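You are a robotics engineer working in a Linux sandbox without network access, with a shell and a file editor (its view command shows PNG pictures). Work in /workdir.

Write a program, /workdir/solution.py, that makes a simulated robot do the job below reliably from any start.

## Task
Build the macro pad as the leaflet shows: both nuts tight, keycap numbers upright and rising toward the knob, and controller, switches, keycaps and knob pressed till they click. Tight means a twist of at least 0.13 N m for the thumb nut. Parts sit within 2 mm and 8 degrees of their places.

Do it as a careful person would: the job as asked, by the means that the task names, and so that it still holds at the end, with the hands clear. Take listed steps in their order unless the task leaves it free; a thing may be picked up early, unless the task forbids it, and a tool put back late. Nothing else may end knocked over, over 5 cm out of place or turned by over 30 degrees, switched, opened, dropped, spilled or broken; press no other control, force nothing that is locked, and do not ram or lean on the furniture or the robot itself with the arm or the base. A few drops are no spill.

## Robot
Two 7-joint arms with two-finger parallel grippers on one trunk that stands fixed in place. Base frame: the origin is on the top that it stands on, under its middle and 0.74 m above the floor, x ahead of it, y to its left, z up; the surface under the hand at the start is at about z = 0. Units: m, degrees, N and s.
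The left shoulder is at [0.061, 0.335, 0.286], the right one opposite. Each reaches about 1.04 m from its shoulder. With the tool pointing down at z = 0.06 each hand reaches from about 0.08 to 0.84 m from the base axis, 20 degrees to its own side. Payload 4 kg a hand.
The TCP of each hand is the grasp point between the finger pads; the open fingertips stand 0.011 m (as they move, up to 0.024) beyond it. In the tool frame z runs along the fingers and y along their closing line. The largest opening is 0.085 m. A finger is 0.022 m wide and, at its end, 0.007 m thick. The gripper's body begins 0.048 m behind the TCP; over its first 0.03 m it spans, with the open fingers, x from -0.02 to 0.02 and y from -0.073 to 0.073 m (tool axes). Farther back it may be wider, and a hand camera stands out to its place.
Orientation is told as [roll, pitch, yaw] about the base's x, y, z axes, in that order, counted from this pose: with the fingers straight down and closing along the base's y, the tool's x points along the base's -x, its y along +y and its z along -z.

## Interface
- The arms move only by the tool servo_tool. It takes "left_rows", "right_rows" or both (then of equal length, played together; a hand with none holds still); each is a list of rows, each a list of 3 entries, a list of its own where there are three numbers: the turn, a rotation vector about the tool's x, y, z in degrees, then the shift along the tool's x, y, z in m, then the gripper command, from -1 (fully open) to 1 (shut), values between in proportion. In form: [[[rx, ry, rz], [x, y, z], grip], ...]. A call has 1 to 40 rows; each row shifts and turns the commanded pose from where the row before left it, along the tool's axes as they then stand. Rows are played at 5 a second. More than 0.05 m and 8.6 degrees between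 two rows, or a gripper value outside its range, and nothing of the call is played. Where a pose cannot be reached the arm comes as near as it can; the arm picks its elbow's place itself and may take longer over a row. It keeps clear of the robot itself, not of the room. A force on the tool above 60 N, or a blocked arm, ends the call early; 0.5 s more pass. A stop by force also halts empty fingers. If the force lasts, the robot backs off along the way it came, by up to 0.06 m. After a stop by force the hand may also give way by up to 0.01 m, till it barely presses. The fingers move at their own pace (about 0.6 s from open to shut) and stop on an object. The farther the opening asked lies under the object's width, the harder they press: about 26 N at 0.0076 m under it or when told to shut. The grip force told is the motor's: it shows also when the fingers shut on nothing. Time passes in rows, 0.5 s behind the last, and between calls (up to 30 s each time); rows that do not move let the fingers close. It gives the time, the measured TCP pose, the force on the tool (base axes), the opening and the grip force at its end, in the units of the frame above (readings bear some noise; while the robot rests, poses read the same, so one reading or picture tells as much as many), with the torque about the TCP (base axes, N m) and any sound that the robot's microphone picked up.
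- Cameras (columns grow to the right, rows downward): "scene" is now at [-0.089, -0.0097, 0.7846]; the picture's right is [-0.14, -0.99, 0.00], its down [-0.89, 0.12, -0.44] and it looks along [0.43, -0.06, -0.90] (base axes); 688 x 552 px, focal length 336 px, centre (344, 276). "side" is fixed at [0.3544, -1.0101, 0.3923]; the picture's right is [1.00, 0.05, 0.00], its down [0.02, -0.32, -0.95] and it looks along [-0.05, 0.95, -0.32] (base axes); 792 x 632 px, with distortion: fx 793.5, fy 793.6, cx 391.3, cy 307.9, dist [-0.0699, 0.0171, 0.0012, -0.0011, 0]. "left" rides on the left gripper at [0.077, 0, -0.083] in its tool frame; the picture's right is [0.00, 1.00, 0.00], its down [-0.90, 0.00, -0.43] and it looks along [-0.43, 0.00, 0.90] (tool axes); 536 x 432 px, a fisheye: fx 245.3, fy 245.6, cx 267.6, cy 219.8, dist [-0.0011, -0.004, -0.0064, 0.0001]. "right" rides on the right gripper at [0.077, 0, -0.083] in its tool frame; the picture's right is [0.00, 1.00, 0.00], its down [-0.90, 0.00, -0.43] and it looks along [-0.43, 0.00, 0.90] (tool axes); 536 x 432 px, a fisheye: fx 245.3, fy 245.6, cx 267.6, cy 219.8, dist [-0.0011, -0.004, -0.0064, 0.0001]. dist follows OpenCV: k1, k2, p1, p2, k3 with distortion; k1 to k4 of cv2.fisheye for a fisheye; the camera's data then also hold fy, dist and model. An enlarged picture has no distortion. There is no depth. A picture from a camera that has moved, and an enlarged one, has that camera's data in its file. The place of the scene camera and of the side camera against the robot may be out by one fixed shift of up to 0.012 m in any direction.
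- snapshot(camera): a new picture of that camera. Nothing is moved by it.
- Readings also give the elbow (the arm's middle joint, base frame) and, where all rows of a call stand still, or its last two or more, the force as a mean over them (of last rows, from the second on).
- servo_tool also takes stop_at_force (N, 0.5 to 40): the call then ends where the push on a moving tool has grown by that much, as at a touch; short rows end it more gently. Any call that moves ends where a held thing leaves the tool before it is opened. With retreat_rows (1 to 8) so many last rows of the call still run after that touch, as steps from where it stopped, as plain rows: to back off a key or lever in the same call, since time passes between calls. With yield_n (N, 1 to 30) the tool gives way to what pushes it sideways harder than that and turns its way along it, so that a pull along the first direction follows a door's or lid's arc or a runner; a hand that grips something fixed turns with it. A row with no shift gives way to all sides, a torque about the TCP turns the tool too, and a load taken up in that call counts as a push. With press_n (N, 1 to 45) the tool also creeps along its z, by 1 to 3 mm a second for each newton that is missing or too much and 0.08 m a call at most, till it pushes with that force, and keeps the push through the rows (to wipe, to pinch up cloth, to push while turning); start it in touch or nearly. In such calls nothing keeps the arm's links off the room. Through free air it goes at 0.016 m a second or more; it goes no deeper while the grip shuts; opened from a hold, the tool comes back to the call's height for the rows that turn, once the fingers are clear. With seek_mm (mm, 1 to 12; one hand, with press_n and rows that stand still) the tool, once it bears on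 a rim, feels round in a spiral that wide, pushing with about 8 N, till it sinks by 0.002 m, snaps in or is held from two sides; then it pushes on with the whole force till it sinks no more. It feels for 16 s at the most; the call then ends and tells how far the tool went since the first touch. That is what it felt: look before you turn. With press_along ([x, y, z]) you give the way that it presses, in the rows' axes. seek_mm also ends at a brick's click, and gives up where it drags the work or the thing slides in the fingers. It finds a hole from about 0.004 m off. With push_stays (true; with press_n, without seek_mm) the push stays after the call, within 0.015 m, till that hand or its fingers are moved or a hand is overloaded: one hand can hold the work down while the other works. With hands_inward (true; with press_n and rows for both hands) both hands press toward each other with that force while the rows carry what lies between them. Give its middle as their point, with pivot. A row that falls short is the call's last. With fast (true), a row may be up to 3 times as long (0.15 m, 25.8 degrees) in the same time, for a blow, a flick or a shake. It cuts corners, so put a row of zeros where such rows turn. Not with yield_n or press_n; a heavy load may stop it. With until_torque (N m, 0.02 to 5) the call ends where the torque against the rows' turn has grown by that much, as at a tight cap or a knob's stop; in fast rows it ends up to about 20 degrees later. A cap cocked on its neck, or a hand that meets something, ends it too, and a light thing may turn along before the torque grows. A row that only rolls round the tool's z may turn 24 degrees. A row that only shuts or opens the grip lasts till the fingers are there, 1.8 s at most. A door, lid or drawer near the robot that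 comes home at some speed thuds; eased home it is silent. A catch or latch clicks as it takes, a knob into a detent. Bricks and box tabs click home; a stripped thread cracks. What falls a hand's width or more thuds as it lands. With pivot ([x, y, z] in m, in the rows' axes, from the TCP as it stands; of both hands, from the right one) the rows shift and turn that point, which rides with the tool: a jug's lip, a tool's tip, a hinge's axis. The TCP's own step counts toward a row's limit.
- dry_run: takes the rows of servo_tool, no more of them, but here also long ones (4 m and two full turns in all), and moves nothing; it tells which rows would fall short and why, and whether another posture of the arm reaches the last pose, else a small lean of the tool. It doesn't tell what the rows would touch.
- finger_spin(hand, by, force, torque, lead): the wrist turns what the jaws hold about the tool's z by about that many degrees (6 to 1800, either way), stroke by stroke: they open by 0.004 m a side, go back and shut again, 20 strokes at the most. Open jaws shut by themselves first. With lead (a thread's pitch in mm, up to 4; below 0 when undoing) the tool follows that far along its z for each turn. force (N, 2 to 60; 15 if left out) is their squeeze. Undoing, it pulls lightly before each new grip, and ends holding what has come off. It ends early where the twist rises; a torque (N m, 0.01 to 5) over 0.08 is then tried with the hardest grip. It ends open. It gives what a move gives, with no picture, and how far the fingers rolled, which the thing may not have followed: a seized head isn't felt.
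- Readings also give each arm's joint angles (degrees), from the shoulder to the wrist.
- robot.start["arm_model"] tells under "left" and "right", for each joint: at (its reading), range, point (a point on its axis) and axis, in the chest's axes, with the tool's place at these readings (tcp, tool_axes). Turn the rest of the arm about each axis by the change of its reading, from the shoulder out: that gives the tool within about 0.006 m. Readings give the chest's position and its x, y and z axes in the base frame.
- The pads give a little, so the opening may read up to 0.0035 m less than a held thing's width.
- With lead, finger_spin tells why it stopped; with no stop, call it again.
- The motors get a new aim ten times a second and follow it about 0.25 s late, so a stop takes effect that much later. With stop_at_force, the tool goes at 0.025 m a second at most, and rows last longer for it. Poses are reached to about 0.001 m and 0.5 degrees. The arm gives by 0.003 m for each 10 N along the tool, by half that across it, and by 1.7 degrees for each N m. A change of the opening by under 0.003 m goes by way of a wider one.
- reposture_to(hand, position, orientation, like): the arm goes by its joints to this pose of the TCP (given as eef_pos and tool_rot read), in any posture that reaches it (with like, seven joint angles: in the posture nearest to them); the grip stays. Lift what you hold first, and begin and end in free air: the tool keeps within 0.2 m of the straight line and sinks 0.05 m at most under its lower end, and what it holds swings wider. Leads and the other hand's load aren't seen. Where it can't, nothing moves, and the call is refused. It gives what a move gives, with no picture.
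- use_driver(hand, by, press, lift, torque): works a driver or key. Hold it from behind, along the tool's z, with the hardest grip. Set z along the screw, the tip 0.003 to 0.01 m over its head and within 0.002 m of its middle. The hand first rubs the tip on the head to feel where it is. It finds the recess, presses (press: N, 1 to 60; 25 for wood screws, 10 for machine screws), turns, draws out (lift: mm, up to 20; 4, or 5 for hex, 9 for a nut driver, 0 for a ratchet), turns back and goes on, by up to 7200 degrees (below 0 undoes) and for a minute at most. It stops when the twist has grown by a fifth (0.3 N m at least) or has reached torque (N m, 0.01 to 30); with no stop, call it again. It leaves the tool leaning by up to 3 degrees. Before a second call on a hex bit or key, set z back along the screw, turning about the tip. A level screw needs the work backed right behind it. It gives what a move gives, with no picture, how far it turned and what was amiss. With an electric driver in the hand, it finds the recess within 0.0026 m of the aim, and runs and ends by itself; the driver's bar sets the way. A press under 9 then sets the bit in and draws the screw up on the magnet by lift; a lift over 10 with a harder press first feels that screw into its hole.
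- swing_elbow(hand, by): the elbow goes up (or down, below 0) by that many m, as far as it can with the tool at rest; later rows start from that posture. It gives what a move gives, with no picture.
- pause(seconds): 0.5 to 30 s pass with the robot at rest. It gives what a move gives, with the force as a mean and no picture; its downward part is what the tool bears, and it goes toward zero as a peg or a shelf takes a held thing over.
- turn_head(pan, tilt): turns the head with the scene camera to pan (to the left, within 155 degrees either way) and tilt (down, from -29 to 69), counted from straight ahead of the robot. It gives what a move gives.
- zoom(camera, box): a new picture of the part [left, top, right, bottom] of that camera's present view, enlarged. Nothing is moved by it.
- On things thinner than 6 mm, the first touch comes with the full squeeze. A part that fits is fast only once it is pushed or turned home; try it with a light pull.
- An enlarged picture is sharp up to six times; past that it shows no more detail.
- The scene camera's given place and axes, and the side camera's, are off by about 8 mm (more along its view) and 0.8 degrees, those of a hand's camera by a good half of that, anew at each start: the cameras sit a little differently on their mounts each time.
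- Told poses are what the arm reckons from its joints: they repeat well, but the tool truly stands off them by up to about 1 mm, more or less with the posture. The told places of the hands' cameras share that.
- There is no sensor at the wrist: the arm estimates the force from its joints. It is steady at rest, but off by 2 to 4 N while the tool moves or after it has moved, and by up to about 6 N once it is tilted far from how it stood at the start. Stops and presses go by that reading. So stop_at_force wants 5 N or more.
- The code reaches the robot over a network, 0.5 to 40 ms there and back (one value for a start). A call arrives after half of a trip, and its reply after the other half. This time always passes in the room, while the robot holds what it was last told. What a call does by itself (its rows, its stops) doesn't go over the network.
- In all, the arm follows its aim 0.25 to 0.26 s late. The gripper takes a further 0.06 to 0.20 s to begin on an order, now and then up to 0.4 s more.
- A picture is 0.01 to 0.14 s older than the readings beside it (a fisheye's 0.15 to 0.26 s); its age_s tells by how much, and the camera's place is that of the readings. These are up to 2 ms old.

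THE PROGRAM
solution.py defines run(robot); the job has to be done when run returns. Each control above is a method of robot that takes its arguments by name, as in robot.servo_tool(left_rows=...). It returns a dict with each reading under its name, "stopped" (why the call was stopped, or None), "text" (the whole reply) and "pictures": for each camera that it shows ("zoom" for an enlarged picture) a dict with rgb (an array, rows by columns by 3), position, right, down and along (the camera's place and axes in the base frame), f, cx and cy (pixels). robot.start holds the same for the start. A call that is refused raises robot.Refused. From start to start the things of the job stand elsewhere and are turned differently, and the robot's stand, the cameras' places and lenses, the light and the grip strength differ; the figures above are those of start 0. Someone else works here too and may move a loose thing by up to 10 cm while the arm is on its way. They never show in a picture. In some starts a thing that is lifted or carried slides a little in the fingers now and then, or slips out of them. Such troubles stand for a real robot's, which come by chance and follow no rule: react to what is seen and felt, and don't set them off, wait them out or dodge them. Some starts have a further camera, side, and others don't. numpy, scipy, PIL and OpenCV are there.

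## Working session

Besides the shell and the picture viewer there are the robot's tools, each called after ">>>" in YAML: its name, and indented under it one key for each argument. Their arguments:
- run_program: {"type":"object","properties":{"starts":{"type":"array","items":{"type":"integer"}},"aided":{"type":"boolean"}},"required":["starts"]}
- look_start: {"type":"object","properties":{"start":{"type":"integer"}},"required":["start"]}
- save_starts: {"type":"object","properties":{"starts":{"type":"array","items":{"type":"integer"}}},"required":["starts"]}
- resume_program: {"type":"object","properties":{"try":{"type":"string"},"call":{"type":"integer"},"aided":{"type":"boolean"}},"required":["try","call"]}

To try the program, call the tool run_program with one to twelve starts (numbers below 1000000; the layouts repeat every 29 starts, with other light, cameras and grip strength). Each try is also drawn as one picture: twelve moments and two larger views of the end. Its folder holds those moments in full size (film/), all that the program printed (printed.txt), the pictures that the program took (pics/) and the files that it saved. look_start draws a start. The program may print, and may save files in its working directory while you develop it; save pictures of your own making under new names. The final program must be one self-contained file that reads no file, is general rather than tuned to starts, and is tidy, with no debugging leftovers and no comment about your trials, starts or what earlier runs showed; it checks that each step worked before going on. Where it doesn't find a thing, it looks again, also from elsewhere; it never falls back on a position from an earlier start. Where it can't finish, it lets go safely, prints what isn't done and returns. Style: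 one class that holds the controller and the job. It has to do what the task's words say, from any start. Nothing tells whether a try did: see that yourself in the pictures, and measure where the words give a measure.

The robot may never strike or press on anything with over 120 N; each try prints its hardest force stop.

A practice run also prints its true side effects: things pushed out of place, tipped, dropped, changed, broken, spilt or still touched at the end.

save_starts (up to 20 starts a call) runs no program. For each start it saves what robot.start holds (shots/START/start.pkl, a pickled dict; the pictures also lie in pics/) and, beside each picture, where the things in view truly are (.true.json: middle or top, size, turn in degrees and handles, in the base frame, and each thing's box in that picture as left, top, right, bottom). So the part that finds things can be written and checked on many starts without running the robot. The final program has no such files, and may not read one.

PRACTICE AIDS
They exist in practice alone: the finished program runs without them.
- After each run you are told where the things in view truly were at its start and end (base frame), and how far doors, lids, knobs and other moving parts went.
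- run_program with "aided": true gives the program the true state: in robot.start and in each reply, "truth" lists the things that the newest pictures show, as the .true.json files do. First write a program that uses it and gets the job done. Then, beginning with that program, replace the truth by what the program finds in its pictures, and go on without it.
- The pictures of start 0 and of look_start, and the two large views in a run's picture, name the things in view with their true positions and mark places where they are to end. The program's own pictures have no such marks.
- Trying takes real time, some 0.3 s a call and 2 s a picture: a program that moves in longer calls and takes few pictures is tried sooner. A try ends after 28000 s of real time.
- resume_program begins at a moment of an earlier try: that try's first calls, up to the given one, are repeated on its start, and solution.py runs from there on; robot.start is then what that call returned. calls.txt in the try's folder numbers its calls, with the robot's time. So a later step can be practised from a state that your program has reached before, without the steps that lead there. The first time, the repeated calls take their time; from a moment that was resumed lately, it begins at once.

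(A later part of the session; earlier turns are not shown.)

>>> run_program:
  starts: [148,153,154,155,156,157,160,162,163,179,181,190]

```text
start 148: the program ran to its end; ended at 2274 s after 1458 calls; force stops 0; side effects: none; picture: runs/042_start148/film.png
truly, at the start (base frame, m): macro pad base middle [0.247, -0.039, 0.017], turned -87.0 degrees; circuit board middle [0.358, 0.11, 0.023], turned -75.0 degrees; switch plate middle [0.375, -0.168, 0.014], turned -94.0 degrees; thumb nut middle [0.206, -0.484, 0.006], turned 141.0 degrees; thumb nut middle [0.163, -0.345, 0.006], turned -38.0 degrees; blue controller middle [0.082, 0.076, 0.006], turned -63.0 degrees; key switch middle [0.178, -0.06, 0.008], turned 117.0 degrees; key switch middle [0.123, 0.258, 0.008], turned -22.0 degrees; key switch middle [0.216, 0.303, 0.008], turned 102.0 degrees; key switch middle [0.437, 0.255, 0.008], turned 80.0 degrees; key switch middle [0.498, 0.288, 0.008], turned -175.0 degrees; key switch middle [0.069, 0.157, 0.008], turned -90.0 degrees; red keycap middle [0.342, -0.291, 0.006], turned -92.0 degrees; orange keycap middle [0.153, -0.301, 0.006], turned 31.0 degrees; yellow keycap middle [0.232, -0.37, 0.006], turned -112.0 degrees; green keycap middle [0.315, -0.085, 0.006], turned 169.0 degrees
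truly, at the end (base frame, m): macro pad base middle [0.247, -0.04, 0.017], turned -87.0 degrees; circuit board middle [0.248, -0.04, 0.029], turned -87.0 degrees; switch plate middle [0.248, -0.04, 0.022], turned -87.0 degrees; thumb nut middle [0.256, -0.116, 0.03], turned 85.0 degrees; thumb nut middle [0.249, 0.036, 0.03], turned -94.0 degrees; blue controller middle [0.243, 0.072, 0.026], turned -87.0 degrees; key switch middle [0.248, -0.087, 0.026], turned -88.0 degrees; key switch middle [0.25, -0.03, 0.026], turned 4.0 degrees; key switch middle [0.244, -0.011, 0.026], turned 92.0 degrees; key switch middle [0.254, -0.049, 0.026], turned -87.0 degrees; key switch middle [0.24, 0.008, 0.026], turned -178.0 degrees; key switch middle [0.252, -0.068, 0.026], turned 93.0 degrees; red keycap middle [0.24, 0.008, 0.037], turned -86.0 degrees; orange keycap middle [0.244, -0.011, 0.037], turned -88.0 degrees; yellow keycap middle [0.25, -0.03, 0.037], turned -87.0 degrees; green keycap middle [0.254, -0.049, 0.037], turned -88.0 degrees
The macro pad is built.

start 153: the program ran to its end; ended at 1909 s after 1296 calls; force stops 0; side effects: none; picture: runs/042_start153/film.png
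truly, at the start (base frame, m): macro pad base middle [0.22, 0.137, 0.017], turned 7.0 degrees; circuit board middle [0.399, 0.169, 0.023], turned -90.0 degrees; switch plate middle [0.4, -0.107, 0.014], turned -79.0 degrees; thumb nut middle [0.399, -0.324, 0.006], turned 90.0 degrees; thumb nut middle [0.144, -0.326, 0.006], turned 99.0 degrees; blue controller middle [0.459, 0.329, 0.006], turned -44.0 degrees; key switch middle [0.489, 0.236, 0.008], turned 102.0 degrees; key switch middle [0.352, 0.368, 0.008], turned -170.0 degrees; key switch middle [0.215, 0.221, 0.008], turned 81.0 degrees; key switch middle [0.335, -0.014, 0.008], turned 120.0 degrees; key switch middle [0.283, 0.311, 0.02], turned -49.0 degrees; key switch middle [0.262, 0.368, 0.008], turned 102.0 degrees; red keycap middle [0.258, -0.176, 0.006], turned -53.0 degrees; orange keycap middle [0.372, -0.401, 0.006], turned 24.0 degrees; yellow keycap middle [0.36, -0.326, 0.006], turned -96.0 degrees; green keycap middle [0.189, -0.031, 0.006], turned 5.0 degrees
truly, at the end (base frame, m): macro pad base middle [0.22, 0.135, 0.017], turned 8.0 degrees; circuit board middle [0.221, 0.135, 0.029], turned 8.0 degrees; switch plate middle [0.221, 0.135, 0.022], turned 8.0 degrees; thumb nut middle [0.145, 0.129, 0.03], turned 115.0 degrees; thumb nut middle [0.295, 0.15, 0.03], turned -67.0 degrees; blue controller middle [0.11, 0.12, 0.026], turned 8.0 degrees; key switch middle [0.211, 0.137, 0.026], turned 8.0 degrees; key switch middle [0.174, 0.123, 0.026], turned 8.0 degrees; key switch middle [0.229, 0.142, 0.026], turned 8.0 degrees; key switch middle [0.249, 0.142, 0.026], turned 98.0 degrees; key switch middle [0.268, 0.14, 0.026], turned -83.0 degrees; key switch middle [0.193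, 0.129, 0.026], turned 8.0 degrees; red keycap middle [0.174, 0.123, 0.037], turned 9.0 degrees; orange keycap middle [0.193, 0.129, 0.037], turned 8.0 degrees; yellow keycap middle [0.211, 0.137, 0.037], turned 8.0 degrees; green keycap middle [0.229, 0.142, 0.037], turned 8.0 degrees
The macro pad is built.

start 154: the program ran to its end; ended at 1970 s after 1344 calls; force stops 0; side effects: none; picture: runs/042_start154/film.png
truly, at the start (base frame, m): macro pad base middle [0.292, 0.124, 0.017], turned -94.0 degrees; circuit board middle [0.372, 0.279, 0.023], turned -90.0 degrees; switch plate middle [0.408, 0.013, 0.014], turned -102.0 degrees; thumb nut middle [0.192, 0.145, 0.006], turned -162.0 degrees; thumb nut middle [0.154, -0.26, 0.006], turned -2.0 degrees; blue controller middle [0.464, 0.246, 0.006], turned -2.0 degrees; key switch middle [0.469, 0.12, 0.008], turned -14.0 degrees; key switch middle [0.09, 0.4, 0.008], turned 103.0 degrees; key switch middle [0.284, 0.565, 0.008], turned -77.0 degrees; key switch middle [0.221, 0.215, 0.008], turned 71.0 degrees; key switch middle [0.118, 0.21, 0.008], turned -23.0 degrees; key switch middle [0.191, 0.043, 0.008], turned -120.0 degrees; red keycap middle [0.245, -0.068, 0.006], turned -81.0 degrees; orange keycap middle [0.247, -0.299, 0.006], turned -151.0 degrees; yellow keycap middle [0.281, -0.191, 0.006], turned -102.0 degrees; green keycap middle [0.308, -0.245, 0.006], turned -175.0 degrees
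truly, at the end (base frame, m): macro pad base middle [0.288, 0.121, 0.017], turned -97.0 degrees; circuit board middle [0.287, 0.12, 0.029], turned -97.0 degrees; switch plate middle [0.287, 0.12, 0.022], turned -97.0 degrees; thumb nut middle [0.302, 0.195, 0.03], turned 143.0 degrees; thumb nut middle [0.283, 0.045, 0.03], turned -55.0 degrees; blue controller middle [0.302, 0.231, 0.026], turned -97.0 degrees; key switch middle [0.291, 0.129, 0.026], turned -96.0 degrees; key switch middle [0.279, 0.073, 0.026], turned 83.0 degrees; key switch middle [0.287, 0.168, 0.026], turned -97.0 degrees; key switch middle [0.292, 0.11, 0.026], turned -97.0 degrees; key switch middle [0.289, 0.149, 0.026], turned -8.0 degrees; key switch middle [0.287, 0.091, 0.026], turned -98.0 degrees; red keycap middle [0.287, 0.168, 0.037], turned -100.0 degrees; orange keycap middle [0.289, 0.149, 0.037], turned -96.0 degrees; yellow keycap middle [0.291, 0.129, 0.037], turned -96.0 degrees; green keycap middle [0.292, 0.11, 0.037], turned -98.0 degrees
The macro pad is built.

start 155: the program ran to its end; ended at 1627 s after 1135 calls; force stops 0; side effects: none; picture: runs/042_start155/film.png
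truly, at the start (base frame, m): macro pad base middle [0.178, -0.138, 0.017], turned -27.0 degrees; circuit board middle [0.403, -0.035, 0.023], turned -90.0 degrees; switch plate middle [0.411, -0.327, 0.014], turned -93.0 degrees; thumb nut middle [0.234, -0.347, 0.006], turned 94.0 degrees; thumb nut middle [0.268, -0.396, 0.006], turned -168.0 degrees; blue controller middle [0.533, 0.149, 0.006], turned -151.0 degrees; key switch middle [0.46, -0.091, 0.008], turned -175.0 degrees; key switch middle [0.15, 0.038, 0.008], turned -132.0 degrees; key switch middle [0.211, 0.143, 0.008], turned 169.0 degrees; key switch middle [0.127, -0.01, 0.008], turned -180.0 degrees; key switch middle [0.492, 0.054, 0.008], turned -75.0 degrees; key switch middle [0.272, -0.277, 0.008], turned -42.0 degrees; red keycap middle [0.207, -0.476, 0.006], turned -117.0 degrees; orange keycap middle [0.421, -0.207, 0.006], turned -159.0 degrees; yellow keycap middle [0.253, -0.507, 0.006], turned -114.0 degrees; green keycap middle [0.416, -0.46, 0.006], turned 4.0 degrees
truly, at the end (base frame, m): macro pad base middle [0.18, -0.136, 0.017], turned -27.0 degrees; circuit board middle [0.181, -0.136, 0.029], turned -27.0 degrees; switch plate middle [0.181, -0.136, 0.022], turned -27.0 degrees; thumb nut middle [0.115, -0.096, 0.03], turned -22.0 degrees; thumb nut middle [0.25, -0.166, 0.03], turned 132.0 degrees; blue controller middle [0.081, -0.084, 0.026], turned -27.0 degrees; key switch middle [0.135, -0.12, 0.026], turned 153.0 degrees; key switch middle [0.207, -0.147, 0.026], turned -116.0 degrees; key switch middle [0.154, -0.125, 0.026], turned 152.0 degrees; key switch middle [0.192, -0.135, 0.026], turned 152.0 degrees; key switch middle [0.173, -0.129, 0.026],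 turned 152.0 degrees; key switch middle [0.222, -0.16, 0.026], turned -27.0 degrees; red keycap middle [0.135, -0.12, 0.037], turned -28.0 degrees; orange keycap middle [0.154, -0.125, 0.037], turned -28.0 degrees; yellow keycap middle [0.173, -0.129, 0.037], turned -27.0 degrees; green keycap middle [0.192, -0.135, 0.037], turned -26.0 degrees
The macro pad is built.

start 156: the program ran to its end; ended at 1509 s after 1072 calls; force stops 0; side effects: none; picture: runs/042_start156/film.png
truly, at the start (base frame, m): macro pad base middle [0.29, -0.007, 0.017], turned -89.0 degrees; circuit board middle [0.418, 0.175, 0.023], turned -93.0 degrees; switch plate middle [0.422, -0.163, 0.014], turned -91.0 degrees; thumb nut middle [0.148, -0.049, 0.006], turned 69.0 degrees; thumb nut middle [0.356, -0.322, 0.006], turned 21.0 degrees; blue controller middle [0.194, 0.406, 0.006], turned -128.0 degrees; key switch middle [0.37, 0.017, 0.008], turned -81.0 degrees; key switch middle [0.579, 0.34, 0.008], turned -56.0 degrees; key switch middle [0.222, 0.027, 0.008], turned 74.0 degrees; key switch middle [0.361, 0.391, 0.008], turned -175.0 degrees; key switch middle [0.064, 0.064, 0.008], turned 3.0 degrees; key switch middle [0.122, 0.226, 0.008], turned -170.0 degrees; red keycap middle [0.208, -0.216, 0.006], turned -53.0 degrees; orange keycap middle [0.263, -0.325, 0.006], turned 135.0 degrees; yellow keycap middle [0.222, -0.29, 0.006], turned -66.0 degrees; green keycap middle [0.535, -0.371, 0.006], turned 49.0 degrees
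truly, at the end (base frame, m): macro pad base middle [0.29, -0.007, 0.017], turned -90.0 degrees; circuit board middle [0.289, -0.007, 0.029], turned -90.0 degrees; switch plate middle [0.29, -0.007, 0.022], turned -90.0 degrees; thumb nut middle [0.295, 0.069, 0.03], turned -28.0 degrees; thumb nut middle [0.295, -0.083, 0.03], turned 38.0 degrees; blue controller middle [0.289, 0.105, 0.026], turned -89.0 degrees; key switch middle [0.296, -0.016, 0.026], turned -90.0 degrees; key switch middle [0.293, 0.003, 0.026], turned -90.0 degrees; key switch middle [0.288, -0.054, 0.026], turned 90.0 degrees; key switch middle [0.283, 0.041, 0.026], turned 91.0 degrees; key switch middle [0.293, -0.035, 0.026], turned 91.0 degrees; key switch middle [0.287, 0.022, 0.026], turned 90.0 degrees; red keycap middle [0.283, 0.041, 0.037], turned -89.0 degrees; orange keycap middle [0.287, 0.022, 0.037], turned -90.0 degrees; yellow keycap middle [0.293, 0.003, 0.037], turned -90.0 degrees; green keycap middle [0.296, -0.016, 0.037], turned -90.0 degrees
The macro pad is built.

start 157: the program ran to its end; ended at 1529 s after 1136 calls; force stops 0; side effects: none; picture: runs/042_start157/film.png
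truly, at the start (base frame, m): macro pad base middle [0.185, 0.079, 0.017], turned -90.0 degrees; circuit board middle [0.464, 0.441, 0.011], turned -2.0 degrees; switch plate middle [0.356, 0.056, 0.014], turned -81.0 degrees; thumb nut middle [0.302, -0.203, 0.006], turned 178.0 degrees; thumb nut middle [0.23, -0.242, 0.006], turned 69.0 degrees; blue controller middle [0.266, 0.586, 0.006], turned 11.0 degrees; key switch middle [0.139, 0.272, 0.008], turned 153.0 degrees; key switch middle [0.258, 0.242, 0.008], turned -55.0 degrees; key switch middle [0.312, 0.226, 0.008], turned 160.0 degrees; key switch middle [0.062, 0.223, 0.008], turned 89.0 degrees; key switch middle [0.185, 0.301, 0.008], turned 75.0 degrees; key switch middle [0.255, 0.165, 0.008], turned 143.0 degrees; red keycap middle [0.282, 0.022, 0.006], turned -50.0 degrees; orange keycap middle [0.273, 0.155, 0.006], turned 62.0 degrees; yellow keycap middle [0.319, -0.095, 0.006], turned -106.0 degrees; green keycap middle [0.098, 0.179, 0.006], turned 163.0 degrees
truly, at the end (base frame, m): macro pad base middle [0.177, 0.077, 0.017], turned -90.0 degrees; circuit board middle [0.177, 0.077, 0.029], turned -90.0 degrees; switch plate middle [0.177, 0.077, 0.022], turned -90.0 degrees; thumb nut middle [0.183, 0.001, 0.03], turned -174.0 degrees; thumb nut middle [0.182, 0.153, 0.03], turned 55.0 degrees; blue controller middle [0.177, 0.189, 0.026], turned -90.0 degrees; key switch middle [0.18, 0.086, 0.026], turned -90.0 degrees; key switch middle [0.183, 0.067, 0.026], turned -89.0 degrees; key switch middle [0.171, 0.125, 0.026], turned 91.0 degrees; key switch middle [0.175, 0.105, 0.026], turned -89.0 degrees; key switch middle [0.175, 0.029, 0.026], turned 90.0 degrees; key switch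 middle [0.18, 0.048, 0.026], turned 89.0 degrees; red keycap middle [0.171, 0.125, 0.037], turned -90.0 degrees; orange keycap middle [0.175, 0.105, 0.037], turned -92.0 degrees; yellow keycap middle [0.18, 0.086, 0.037], turned -89.0 degrees; green keycap middle [0.183, 0.067, 0.037], turned -90.0 degrees
The macro pad is built.

start 160: the program ran to its end; ended at 2006 s after 1483 calls; force stops 0; side effects: none; picture: runs/042_start160/film.png
truly, at the start (base frame, m): macro pad base middle [0.204, 0.033, 0.017], turned 9.0 degrees; circuit board middle [0.428, 0.261, 0.023], turned -81.0 degrees; switch plate middle [0.403, -0.043, 0.014], turned -95.0 degrees; thumb nut middle [0.459, 0.121, 0.006], turned -169.0 degrees; thumb nut middle [0.209, -0.058, 0.006], turned 14.0 degrees; blue controller middle [0.276, 0.195, 0.006], turned -3.0 degrees; key switch middle [0.292, 0.138, 0.008], turned 159.0 degrees; key switch middle [0.364, 0.113, 0.008], turned -88.0 degrees; key switch middle [0.188, 0.136, 0.008], turned 152.0 degrees; key switch middle [0.326, 0.511, 0.008], turned -168.0 degrees; key switch middle [0.421, 0.519, 0.008], turned 20.0 degrees; key switch middle [0.325, 0.221, 0.008], turned 124.0 degrees; red keycap middle [0.196, -0.16, 0.006], turned -116.0 degrees; orange keycap middle [0.147, -0.24, 0.006], turned 39.0 degrees; yellow keycap middle [0.261, -0.185, 0.006], turned -69.0 degrees; green keycap middle [0.516, -0.111, 0.006], turned -79.0 degrees
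truly, at the end (base frame, m): macro pad base middle [0.201, 0.04, 0.017], turned 9.0 degrees; circuit board middle [0.202, 0.039, 0.029], turned 9.0 degrees; switch plate middle [0.202, 0.039, 0.022], turned 9.0 degrees; thumb nut middle [0.276, 0.056, 0.03], turned 117.0 degrees; thumb nut middle [0.126, 0.033, 0.03], turned -59.0 degrees; blue controller middle [0.091, 0.023, 0.026], turned 9.0 degrees; key switch middle [0.174, 0.033, 0.026], turned 9.0 degrees; key switch middle [0.249, 0.045, 0.026], turned -172.0 degrees; key switch middle [0.211, 0.047, 0.026], turned 9.0 degrees; key switch middle [0.156, 0.026, 0.026], turned 9.0 degrees; key switch middle [0.23, 0.047, 0.026], turned 9.0 degrees; key switch middle [0.192, 0.041, 0.026], turned 9.0 degrees; red keycap middle [0.156, 0.026, 0.037], turned 8.0 degrees; orange keycap middle [0.174, 0.033, 0.037], turned 9.0 degrees; yellow keycap middle [0.192, 0.041, 0.037], turned 10.0 degrees; green keycap middle [0.211, 0.047, 0.037], turned 10.0 degrees
The macro pad is built.

start 162: the program ran to its end; ended at 2452 s after 1657 calls; force stops 0; side effects: none; picture: runs/042_start162/film.png
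truly, at the start (base frame, m): macro pad base middle [0.253, 0.078, 0.017], turned -93.0 degrees; circuit board middle [0.353, 0.215, 0.023], turned -90.0 degrees; switch plate middle [0.358, -0.08, 0.014], turned -78.0 degrees; thumb nut middle [0.334, -0.256, 0.006], turned -46.0 degrees; thumb nut middle [0.408, -0.247, 0.006], turned -46.0 degrees; blue controller middle [0.185, 0.435, 0.006], turned 63.0 degrees; key switch middle [0.077, 0.264, 0.008], turned -102.0 degrees; key switch middle [0.188, 0.222, 0.008], turned -133.0 degrees; key switch middle [0.424, 0.187, 0.008], turned 59.0 degrees; key switch middle [0.133, 0.104, 0.008], turned 28.0 degrees; key switch middle [0.167, 0.338, 0.008], turned 61.0 degrees; key switch middle [0.482, 0.281, 0.008], turned 104.0 degrees; red keycap middle [0.23, -0.109, 0.006], turned -88.0 degrees; orange keycap middle [0.202, -0.241, 0.006], turned -153.0 degrees; yellow keycap middle [0.331, -0.198, 0.006], turned -109.0 degrees; green keycap middle [0.175, -0.058, 0.006], turned 75.0 degrees
truly, at the end (base frame, m): macro pad base middle [0.251, 0.083, 0.017], turned -93.0 degrees; circuit board middle [0.251, 0.082, 0.029], turned -92.0 degrees; switch plate middle [0.251, 0.083, 0.022], turned -92.0 degrees; thumb nut middle [0.259, 0.158, 0.03], turned -11.0 degrees; thumb nut middle [0.253, 0.006, 0.03], turned -134.0 degrees; blue controller middle [0.256, 0.194, 0.026], turned -92.0 degrees; key switch middle [0.25, 0.112, 0.026], turned -93.0 degrees; key switch middle [0.254, 0.092, 0.026], turned -93.0 degrees; key switch middle [0.253, 0.054, 0.026], turned -93.0 degrees; key switch middle [0.256, 0.073, 0.026], turned -93.0 degrees; key switch middle [0.247, 0.035, 0.026], turned -93.0 degrees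; key switch middle [0.247, 0.131, 0.026], turned 178.0 degrees; red keycap middle [0.247, 0.131, 0.037], turned -91.0 degrees; orange keycap middle [0.25, 0.112, 0.037], turned -93.0 degrees; yellow keycap middle [0.254, 0.092, 0.037], turned -92.0 degrees; green keycap middle [0.256, 0.073, 0.037], turned -93.0 degrees
The macro pad is built.

start 163: the program ran to its end; ended at 1949 s after 1511 calls; force stops 0; side effects: none; picture: runs/042_start163/film.png
truly, at the start (base frame, m): macro pad base middle [0.146, 0.086, 0.017], turned 70.0 degrees; circuit board middle [0.384, 0.177, 0.023], turned -95.0 degrees; switch plate middle [0.327, -0.067, 0.014], turned -69.0 degrees; thumb nut middle [0.419, -0.23, 0.006], turned 89.0 degrees; thumb nut middle [0.629, -0.235, 0.006], turned -179.0 degrees; blue controller middle [0.344, 0.447, 0.006], turned 101.0 degrees; key switch middle [0.35, 0.328, 0.008], turned 53.0 degrees; key switch middle [0.134, 0.262, 0.008], turned -57.0 degrees; key switch middle [0.455, 0.172, 0.008], turned -110.0 degrees; key switch middle [0.481, 0.299, 0.008], turned -74.0 degrees; key switch middle [0.406, 0.409, 0.008], turned 64.0 degrees; key switch middle [0.214, 0.388, 0.008], turned 103.0 degrees; red keycap middle [0.434, -0.112, 0.006], turned -55.0 degrees; orange keycap middle [0.224, -0.102, 0.006], turned -59.0 degrees; yellow keycap middle [0.217, -0.318, 0.006], turned -59.0 degrees; green keycap middle [0.208, -0.225, 0.006], turned -172.0 degrees
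truly, at the end (base frame, m): macro pad base middle [0.143, 0.086, 0.017], turned 69.0 degrees; circuit board middle [0.143, 0.086, 0.029], turned 69.0 degrees; switch plate middle [0.143, 0.086, 0.022], turned 69.0 degrees; thumb nut middle [0.112, 0.017, 0.03], turned 23.0 degrees; thumb nut middle [0.166, 0.159, 0.03], turned 54.0 degrees; blue controller middle [0.103, -0.019, 0.026], turned 69.0 degrees; key switch middle [0.162, 0.13, 0.026], turned 70.0 degrees; key switch middle [0.135, 0.058, 0.026], turned 69.0 degrees; key switch middle [0.132, 0.039, 0.027], turned 68.0 degrees; key switch middle [0.141, 0.097, 0.026], turned -111.0 degrees; key switch middle [0.151, 0.114, 0.026], turned 68.0 degrees; key switch middle [0.137, 0.078, 0.026], turned 69.0 degrees; red keycap middle [0.132, 0.039, 0.038], turned 68.0 degrees; orange keycap middle [0.135, 0.058, 0.037], turned 69.0 degrees; yellow keycap middle [0.137, 0.078, 0.037], turned 69.0 degrees; green keycap middle [0.141, 0.097, 0.037], turned 70.0 degrees
The macro pad is built.

start 179: the program ran to its end; ended at 1411 s after 1071 calls; force stops 0; side effects: none; picture: runs/042_start179/film.png
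truly, at the start (base frame, m): macro pad base middle [0.296, -0.065, 0.017], turned -92.0 degrees; circuit board middle [0.462, 0.265, 0.013], turned 0.0 degrees; switch plate middle [0.404, -0.138, 0.014], turned -77.0 degrees; thumb nut middle [0.193, -0.375, 0.006], turned 20.0 degrees; thumb nut middle [0.204, -0.271, 0.006], turned 117.0 degrees; blue controller middle [0.523, 0.35, 0.006], turned 48.0 degrees; key switch middle [0.123, 0.069, 0.008], turned -47.0 degrees; key switch middle [0.089, 0.115, 0.008], turned -133.0 degrees; key switch middle [0.226, 0.014, 0.008], turned 162.0 degrees; key switch middle [0.406, -0.023, 0.008], turned 170.0 degrees; key switch middle [0.473, 0.31, 0.008], turned 47.0 degrees; key switch middle [0.133, -0.057, 0.008], turned 50.0 degrees; red keycap middle [0.445, -0.277, 0.006], turned -72.0 degrees; orange keycap middle [0.363, -0.265, 0.006], turned 162.0 degrees; yellow keycap middle [0.45, -0.356, 0.006], turned -121.0 degrees; green keycap middle [0.395, -0.415, 0.006], turned -179.0 degrees
truly, at the end (base frame, m): macro pad base middle [0.29, -0.066, 0.017], turned -94.0 degrees; circuit board middle [0.29, -0.066, 0.029], turned -93.0 degrees; switch plate middle [0.29, -0.066, 0.022], turned -93.0 degrees; thumb nut middle [0.29, -0.142, 0.03], turned 31.0 degrees; thumb nut middle [0.3, 0.01, 0.03], turned 57.0 degrees; blue controller middle [0.297, 0.046, 0.026], turned -94.0 degrees; key switch middle [0.295, -0.076, 0.026], turned -94.0 degrees; key switch middle [0.294, -0.057, 0.026], turned 86.0 degrees; key switch middle [0.29, -0.037, 0.026], turned -93.0 degrees; key switch middle [0.287, -0.018, 0.026], turned 87.0 degrees; key switch middle [0.291, -0.095, 0.026], turned 86.0 degrees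; key switch middle [0.285, -0.113, 0.026], turned 87.0 degrees; red keycap middle [0.287, -0.018, 0.037], turned -93.0 degrees; orange keycap middle [0.29, -0.037, 0.037], turned -93.0 degrees; yellow keycap middle [0.294, -0.057, 0.037], turned -94.0 degrees; green keycap middle [0.295, -0.076, 0.037], turned -93.0 degrees
The macro pad is built.

start 181: the program ran to its end; ended at 1778 s after 1191 calls; force stops 0; side effects: none; picture: runs/042_start181/film.png
truly, at the start (base frame, m): macro pad base middle [0.188, -0.049, 0.017], turned 71.0 degrees; circuit board middle [0.429, 0.028, 0.023], turned -99.0 degrees; switch plate middle [0.404, -0.23, 0.014], turned -86.0 degrees; thumb nut middle [0.465, -0.129, 0.006], turned 177.0 degrees; thumb nut middle [0.335, -0.238, 0.006], turned -110.0 degrees; blue controller middle [0.458, 0.195, 0.006], turned -7.0 degrees; key switch middle [0.325, 0.172, 0.02], turned 103.0 degrees; key switch middle [0.383, 0.195, 0.008], turned -28.0 degrees; key switch middle [0.254, 0.289, 0.008], turned -121.0 degrees; key switch middle [0.323, 0.027, 0.008], turned 66.0 degrees; key switch middle [0.494, 0.23, 0.008], turned -8.0 degrees; key switch middle [0.124, 0.112, 0.008], turned 44.0 degrees; red keycap middle [0.222, -0.349, 0.006], turned -86.0 degrees; orange keycap middle [0.288, -0.5, 0.006], turned 137.0 degrees; yellow keycap middle [0.35, -0.418, 0.006], turned -53.0 degrees; green keycap middle [0.298, -0.063, 0.006], turned -84.0 degrees
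truly, at the end (base frame, m): macro pad base middle [0.175, -0.043, 0.017], turned 68.0 degrees; circuit board middle [0.176, -0.043, 0.029], turned 68.0 degrees; switch plate middle [0.176, -0.042, 0.022], turned 68.0 degrees; thumb nut middle [0.199, 0.03, 0.03], turned 169.0 degrees; thumb nut middle [0.143, -0.112, 0.03], turned -165.0 degrees; blue controller middle [0.134, -0.147, 0.026], turned 68.0 degrees; key switch middle [0.195, 0.001, 0.026], turned -21.0 degrees; key switch middle [0.184, -0.015, 0.026], turned -21.0 degrees; key switch middle [0.164, -0.089, 0.026], turned -22.0 degrees; key switch middle [0.174, -0.031, 0.026], turned 68.0 degrees; key switch middle [0.167, -0.07, 0.026], turned 69.0 degrees; key switch middle [0.17, -0.05, 0.026], turned 68.0 degrees; red keycap middle [0.164, -0.089, 0.037], turned 68.0 degrees; orange keycap middle [0.167, -0.07, 0.037], turned 68.0 degrees; yellow keycap middle [0.17, -0.05, 0.037], turned 68.0 degrees; green keycap middle [0.174, -0.031, 0.037], turned 68.0 degrees
The macro pad is built.

start 190: the program ran to its end; ended at 2107 s after 1516 calls; force stops 0; side effects: none; picture: runs/042_start190/film.png
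truly, at the start (base frame, m): macro pad base middle [0.202, 0.21, 0.017], turned 171.0 degrees; circuit board middle [0.381, 0.343, 0.023], turned -92.0 degrees; switch plate middle [0.411, 0.036, 0.014], turned -103.0 degrees; thumb nut middle [0.438, -0.21, 0.006], turned 88.0 degrees; thumb nut middle [0.144, 0.095, 0.006], turned -19.0 degrees; blue controller middle [0.483, 0.387, 0.006], turned -169.0 degrees; key switch middle [0.2, 0.395, 0.008], turned 8.0 degrees; key switch middle [0.491, 0.314, 0.008], turned -179.0 degrees; key switch middle [0.259, 0.116, 0.008], turned -69.0 degrees; key switch middle [0.322, 0.514, 0.008], turned -135.0 degrees; key switch middle [0.142, 0.369, 0.008], turned -138.0 degrees; key switch middle [0.22, 0.286, 0.008], turned 6.0 degrees; red keycap middle [0.418, -0.131, 0.006], turned -105.0 degrees; orange keycap middle [0.293, -0.237, 0.006], turned -110.0 degrees; yellow keycap middle [0.21, -0.221, 0.006], turned -64.0 degrees; green keycap middle [0.251, -0.025, 0.006], turned -114.0 degrees
truly, at the end (base frame, m): macro pad base middle [0.199, 0.208, 0.017], turned 170.0 degrees; circuit board middle [0.199, 0.208, 0.029], turned 170.0 degrees; switch plate middle [0.199, 0.208, 0.022], turned 170.0 degrees; thumb nut middle [0.123, 0.217, 0.03], turned 176.0 degrees; thumb nut middle [0.272, 0.189, 0.03], turned -91.0 degrees; blue controller middle [0.309, 0.187, 0.026], turned 170.0 degrees; key switch middle [0.188, 0.204, 0.026], turned -10.0 degrees; key switch middle [0.247, 0.205, 0.026], turned -12.0 degrees; key switch middle [0.17, 0.21, 0.026], turned -10.0 degrees; key switch middle [0.227, 0.205, 0.026], turned -9.0 degrees; key switch middle [0.152, 0.219, 0.026], turned -10.0 degrees;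 key switch middle [0.208, 0.203, 0.026], turned -10.0 degrees; red keycap middle [0.247, 0.205, 0.037], turned 169.0 degrees; orange keycap middle [0.227, 0.205, 0.037], turned 172.0 degrees; yellow keycap middle [0.208, 0.203, 0.037], turned 170.0 degrees; green keycap middle [0.188, 0.204, 0.037], turned 167.0 degrees
The macro pad is built.
```

```bash
cd /workdir && export OMP_NUM_THREADS=1 && python3 dev/audit.py 042 2>&1 | tail -60
```

```text
042_start148 real r3301 n 18 2@127:g2 3@303:g2 5@609:h1.4 7@693:pop 17@1236:g2
042_start153 real r2921 n 18 1@64:slip1g2 3@292:slip1g6D 5@643:g2 8@803:pop 9@864:popg3
042_start154 real r2963 n 18 4@466:slip1g2 10@782:slip1g3h1.33 13@1025:h1.77
042_start155 real r2371 n 18 3@254:g2 6@532:h1.35 8@614:g2 9@668:g2 15@981:pop
042_start156 real r2248 n 18 9@638:g2 13@836:h1.78 15@937:h1.31
042_start157 real r2255 n 18 0@21:g2 2@130:g2 6@542:P 16@959:h1.63 17@1016:g2
042_start160 real r2951 n 18 8@761:popg2 9@903:h1.68 10@970:h1.37 12@1091:pop 13@1244:h1.64 16@1382:h1.59
042_start162 real r3472 n 18 1@64:slip1g2 5@777:popslip1g3 6@874:g4P 7@975:h1.34 8@1017:g2 10@1138:g2 11@1204:h2.31 13@1307:slip1g2h1.39 16@1465:h1.83 17@1532:P
042_start163 real r2801 n 18 3@523:slip1g4 6@849:g2 8@959:pop 11@1114:poph1.36 16@1378:slip1g3
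042_start179 real r2039 n 18 0@21:g2 5@454:pop 9@635:pop 16@965:h1.56
042_start181 real r2518 n 18 5@460:h1.36 6@510:g2 7@582:h1.36 8@645:g2 10@782:g2 12@894:h1.31P
042_start190 real r3095 n 18 2@109:g2 6@763:pop 8@896:popg2 9@992:pop 10@1047:popg2 16@1421:h1.35
```

```bash
cd /workdir && awk "/===== 5 /,/===== 6 /" runs/042_start163/log.txt | cut -c1-220 | head -80; echo ......; awk "/===== 11 /,/===== 12 /" runs/042_start163/log.txt | cut -c1-220 | head -80
```

```text
c809 t990 r1595 ===== 5 switch
c813 t994 r1614 813_switch 0.741 0.591 0.668 [453.2 171.2 8.5] yaw 160.3 tilt 31.2
c813 t994 r1614 grasp left seat (250 31) 2 0.780 0.216 1.352 0.015 [-3 40 0 103 -36 55 138]
c817 t1011 r1632 817_close 0.697 [454.6 172.3 7.2] yaw 160.4 tilt 30.5
c819 t1015 r1634 down None [0.41 -0.25 -0.42] (-3.100 2.200 -0.100)
c820 t1016 r1635 shut 0.015 28.500 (-3.200 1.500 -0.300)
c825 t1020 r1640 825_held 0.700 [0.18 0.02 -0.46] [-7.26 -0.34 0.54] 0.015
c825 t1020 r1640 seating 3.140 0.004 0.015 [70 24 0 126 -9 36 -132] 172.699
c828 t1036 r1657 828_held 0.718 [-0.76 -0.77 0.55] [-5.83 -0.30 -0.65] 0.015
c828 t1036 r1657 seating 4.048 0.004 0.019 [66 27 0 122 -13 42 -124] 166.869
c832 t1040 r1664 832_held 0.771 [-0.04 -0.17 0.14] [0.08 0.01 -0.23] 0.015
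c832 t1040 r1664 832_pad 0.738 [0.20 -1.46 -0.12] [142.6 85.0 -0.2] yaw 69.1 tilt 0.1
c836 t1044 r1668 set in None [0.28 0.50 4.79] (-1.900 -1.000 -0.900)
c838 t1046 r1676 838_held 0.754 [0.43 0.14 -0.17] [-0.02 1.15 0.19] 0.015
c838 t1046 r1676 off [0.92 -0.46 4.92] 0.968 0.176
c845 t1054 r1692 TEXT servo_tool (heard: snap)
c845 t1054 r1692 press 24 -0.583 (-2.000 3.600 15.600) 0.000 180.000
c849 t1058 r1695 849_pad 0.787 [-0.51 0.25 -0.39] [142.1 85.3 -0.6] yaw 69.0 tilt 0.1
c849 t1058 r1696 849_seated 0.628 [0.4 -0.4 1.2] yaw -0.5 tilt 0.4
c849 t1058 r1696 off [0.39 -0.35 1.19] 0.436 0.483
c849 t1058 r1696 ===== 6 switch
......
c1114 t1461 r2246 ===== 11 keycap F1
c1118 t1466 r2254 1118_keycapF1 0.859 0.534 0.546 [432.6 -111.6 1.3] yaw 35.2 tilt 0.6
c1118 t1466 r2254 rivals (0.534 -0.024 -0.045 -0.045 -0.045 -0.026)
c1118 t1466 r2254 legend 0.530 [432.6 -111.6 1.3] yaw -54.8 tilt 0.6
c1118 t1466 r2254 grasp right seat (35 0) 0 0.688 0.000 0.225 0.047 [30 33 -0 107 -0 40 5]
c1122 t1472 r2262 1122_close 0.743 [433.8 -111.7 1.7] yaw -55.0 tilt 0.5
c1127 t1478 r2266 down None [0.37 -0.09 0.25] (0.700 -0.400 5.200)
c1128 t1479 r2267 shut 0.017 29.300 (0.600 -0.600 4.900)
c1132 t1482 r2273 1132_held 0.791 [-0.55 -0.34 0.99] [-1.63 0.38 -0.02] 0.017
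c1132 t1482 r2273 seating 0.152 0.002 0.025 [79 29 -0 116 0 37 80] 178.727
c1135 t1488 r2279 1135_held 0.803 [0.54 1.31 0.19] [-0.40 0.09 -0.23] 0.017
c1139 t1491 r2283 1139_held 0.907 [-0.34 0.05 -0.05] [-0.43 -0.07 -0.07] 0.017
c1139 t1491 r2284 1139_pad 0.665 [1.78 1.09 -0.51] [144.7 86.7 -0.3] yaw 68.9 tilt 0.1
c1143 t1495 r2288 TEXT servo_tool (heard: snap)
c1143 t1495 r2288 set in None [0.32 -0.16 0.72] (0.700 -0.600 4.100)
c1145 t1496 r2292 1145_held 0.897 [0.14 -0.32 0.02] [-0.55 0.13 -0.06] 0.017
c1145 t1496 r2292 off [-0.14 -0.06 0.51] 0.743 0.270
c1146 t1498 r2294 TEXT servo_tool (heard: pop)
c1150 t1502 r2299 press 24 -0.083 (-0.800 -3.900 22.100) 0.000 180.000
c1154 t1505 r2302 1154_pad 0.717 [0.04 -0.13 -0.07] [144.8 86.5 -0.4] yaw 68.9 tilt 0.1
c1154 t1505 r2303 1154_seated 0.855 [-0.2 0.3 1.6] yaw 0.2 tilt 3.5
c1154 t1505 r2303 off [-0.24 0.26 1.63] 3.463 0.224
c1156 t1508 r2305 via [71 24 -1 114 2 36 34]
c1164 t1519 r2312 press 24 0.166 (-0.800 -4.300 20.300) 0.000 180.000
c1165 t1520 r2314 press 32 0.166 (1.100 -4.200 24.100) 0.000 180.000
c1169 t1523 r2318 1169_pad 0.693 [-1.71 -1.05 0.29] [143.1 85.5 -0.1] yaw 69.0 tilt 0.0
c1169 t1523 r2318 1169_seated 0.897 [0.0 -0.1 1.0] yaw 0.0 tilt 0.3
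c1169 t1523 r2318 off [0.02 -0.15 0.96] 0.306 0.050
c1176 t1530 r2325 press 24 0.080 (1.200 -4.600 19.900) 0.000 180.000
c1177 t1531 r2327 press 32 -0.020 (0.200 -4.600 25.100) 0.000 180.000
c1181 t1534 r2331 1181_pad 0.651 [-0.64 0.31 0.09] [142.4 85.8 -0.0] yaw 69.0 tilt 0.0
c1181 t1534 r2331 1181_seated 0.871 [0.1 -0.3 1.4] yaw 0.2 tilt 0.5
c1181 t1534 r2331 off [0.12 -0.26 1.36] 0.474 0.246
c1188 t1544 r2339 press 24 -0.658 (0.200 -2.700 16.900) 0.000 180.000
c1189 t1545 r2341 TEXT servo_tool (heard: pop)
c1192 t1548 r2344 via [72 25 -0 110 2 38 -124]
c1197 t1555 r2350 TEXT servo_tool (heard: snap)
c1197 t1555 r2350 press 24 -0.558 (1.000 -4.000 18.400) 0.000 180.000
c1206 t1563 r2359 press 24 -0.365 (-0.300 -4.600 17.100) 0.000 180.000
c1208 t1565 r2361 ===== 12 keycap F2
```

```bash
cd /workdir && ls runs/042_start163 | head -20; ls runs | tail -15; awk "/===== 11 /,0" runs/042_start163/log.txt | grep -n -E "TEXT|=====|press" | cut -c1-200 | head -100
```

```text
calls.txt
dbg
film
film.png
log.txt
pics
printed.txt
solution.py
state_102.pkl
state_1023.pkl
state_1068.pkl
state_1114.pkl
state_1208.pkl
state_1251.pkl
state_1297.pkl
state_1338.pkl
state_1378.pkl
state_1463.pkl
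state_1506.pkl
state_22.pkl
041_start159
041_start161
041_start164
042_start148
042_start153
042_start154
042_start155
042_start156
042_start157
042_start160
042_start162
042_start163
042_start179
042_start181
042_start190
1:c1114 t1461 r2246 ===== 11 keycap F1
14:c1143 t1495 r2288 TEXT servo_tool (heard: snap)
18:c1146 t1498 r2294 TEXT servo_tool (heard: pop)
19:c1150 t1502 r2299 press 24 -0.083 (-0.800 -3.900 22.100) 0.000 180.000
24:c1164 t1519 r2312 press 24 0.166 (-0.800 -4.300 20.300) 0.000 180.000
25:c1165 t1520 r2314 press 32 0.166 (1.100 -4.200 24.100) 0.000 180.000
29:c1176 t1530 r2325 press 24 0.080 (1.200 -4.600 19.900) 0.000 180.000
30:c1177 t1531 r2327 press 32 -0.020 (0.200 -4.600 25.100) 0.000 180.000
34:c1188 t1544 r2339 press 24 -0.658 (0.200 -2.700 16.900) 0.000 180.000
35:c1189 t1545 r2341 TEXT servo_tool (heard: pop)
37:c1197 t1555 r2350 TEXT servo_tool (heard: snap)
38:c1197 t1555 r2350 press 24 -0.558 (1.000 -4.000 18.400) 0.000 180.000
39:c1206 t1563 r2359 press 24 -0.365 (-0.300 -4.600 17.100) 0.000 180.000
40:c1208 t1565 r2361 ===== 12 keycap F2
56:c1241 t1602 r2407 TEXT servo_tool (heard: snap)
57:c1247 t1612 r2416 press 24 0.420 (-0.100 -5.200 22.900) 0.000 180.000
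61:c1251 t1615 r2420 ===== 13 keycap F3
77:c1293 t1681 r2492 TEXT servo_tool (heard: snap)
78:c1293 t1681 r2492 press 24 -0.155 (-2.300 3.400 20.900) 0.000 180.000
82:c1297 t1684 r2496 ===== 14 keycap F4
99:c1333 t1726 r2544 TEXT servo_tool (heard: snap)
100:c1333 t1726 r2544 press 24 0.331 (-2.200 1.300 20.400) 0.000 165.000
104:c1338 t1730 r2549 ===== 15 keycap F5
120:c1374 t1779 r2606 TEXT servo_tool (heard: snap)
121:c1374 t1779 r2606 press 24 -0.310 (0.800 -3.100 17.200) 0.000 180.000
125:c1378 t1782 r2610 ===== 16 keycap F6
159:c1459 t1886 r2729 TEXT servo_tool (heard: snap)
160:c1459 t1886 r2729 press 24 0.120 (-0.800 -2.300 17.300) 0.000 180.000
164:c1463 t1889 r2734 ===== 17 knob
179:c1501 t1938 r2796 TEXT servo_tool (heard: snap)
180:c1501 t1938 r2796 press 24 1.766 (0.200 -2.300 29.800) 0.000 150.000
184:c1506 t1941 r2801 ===== 18 None
```

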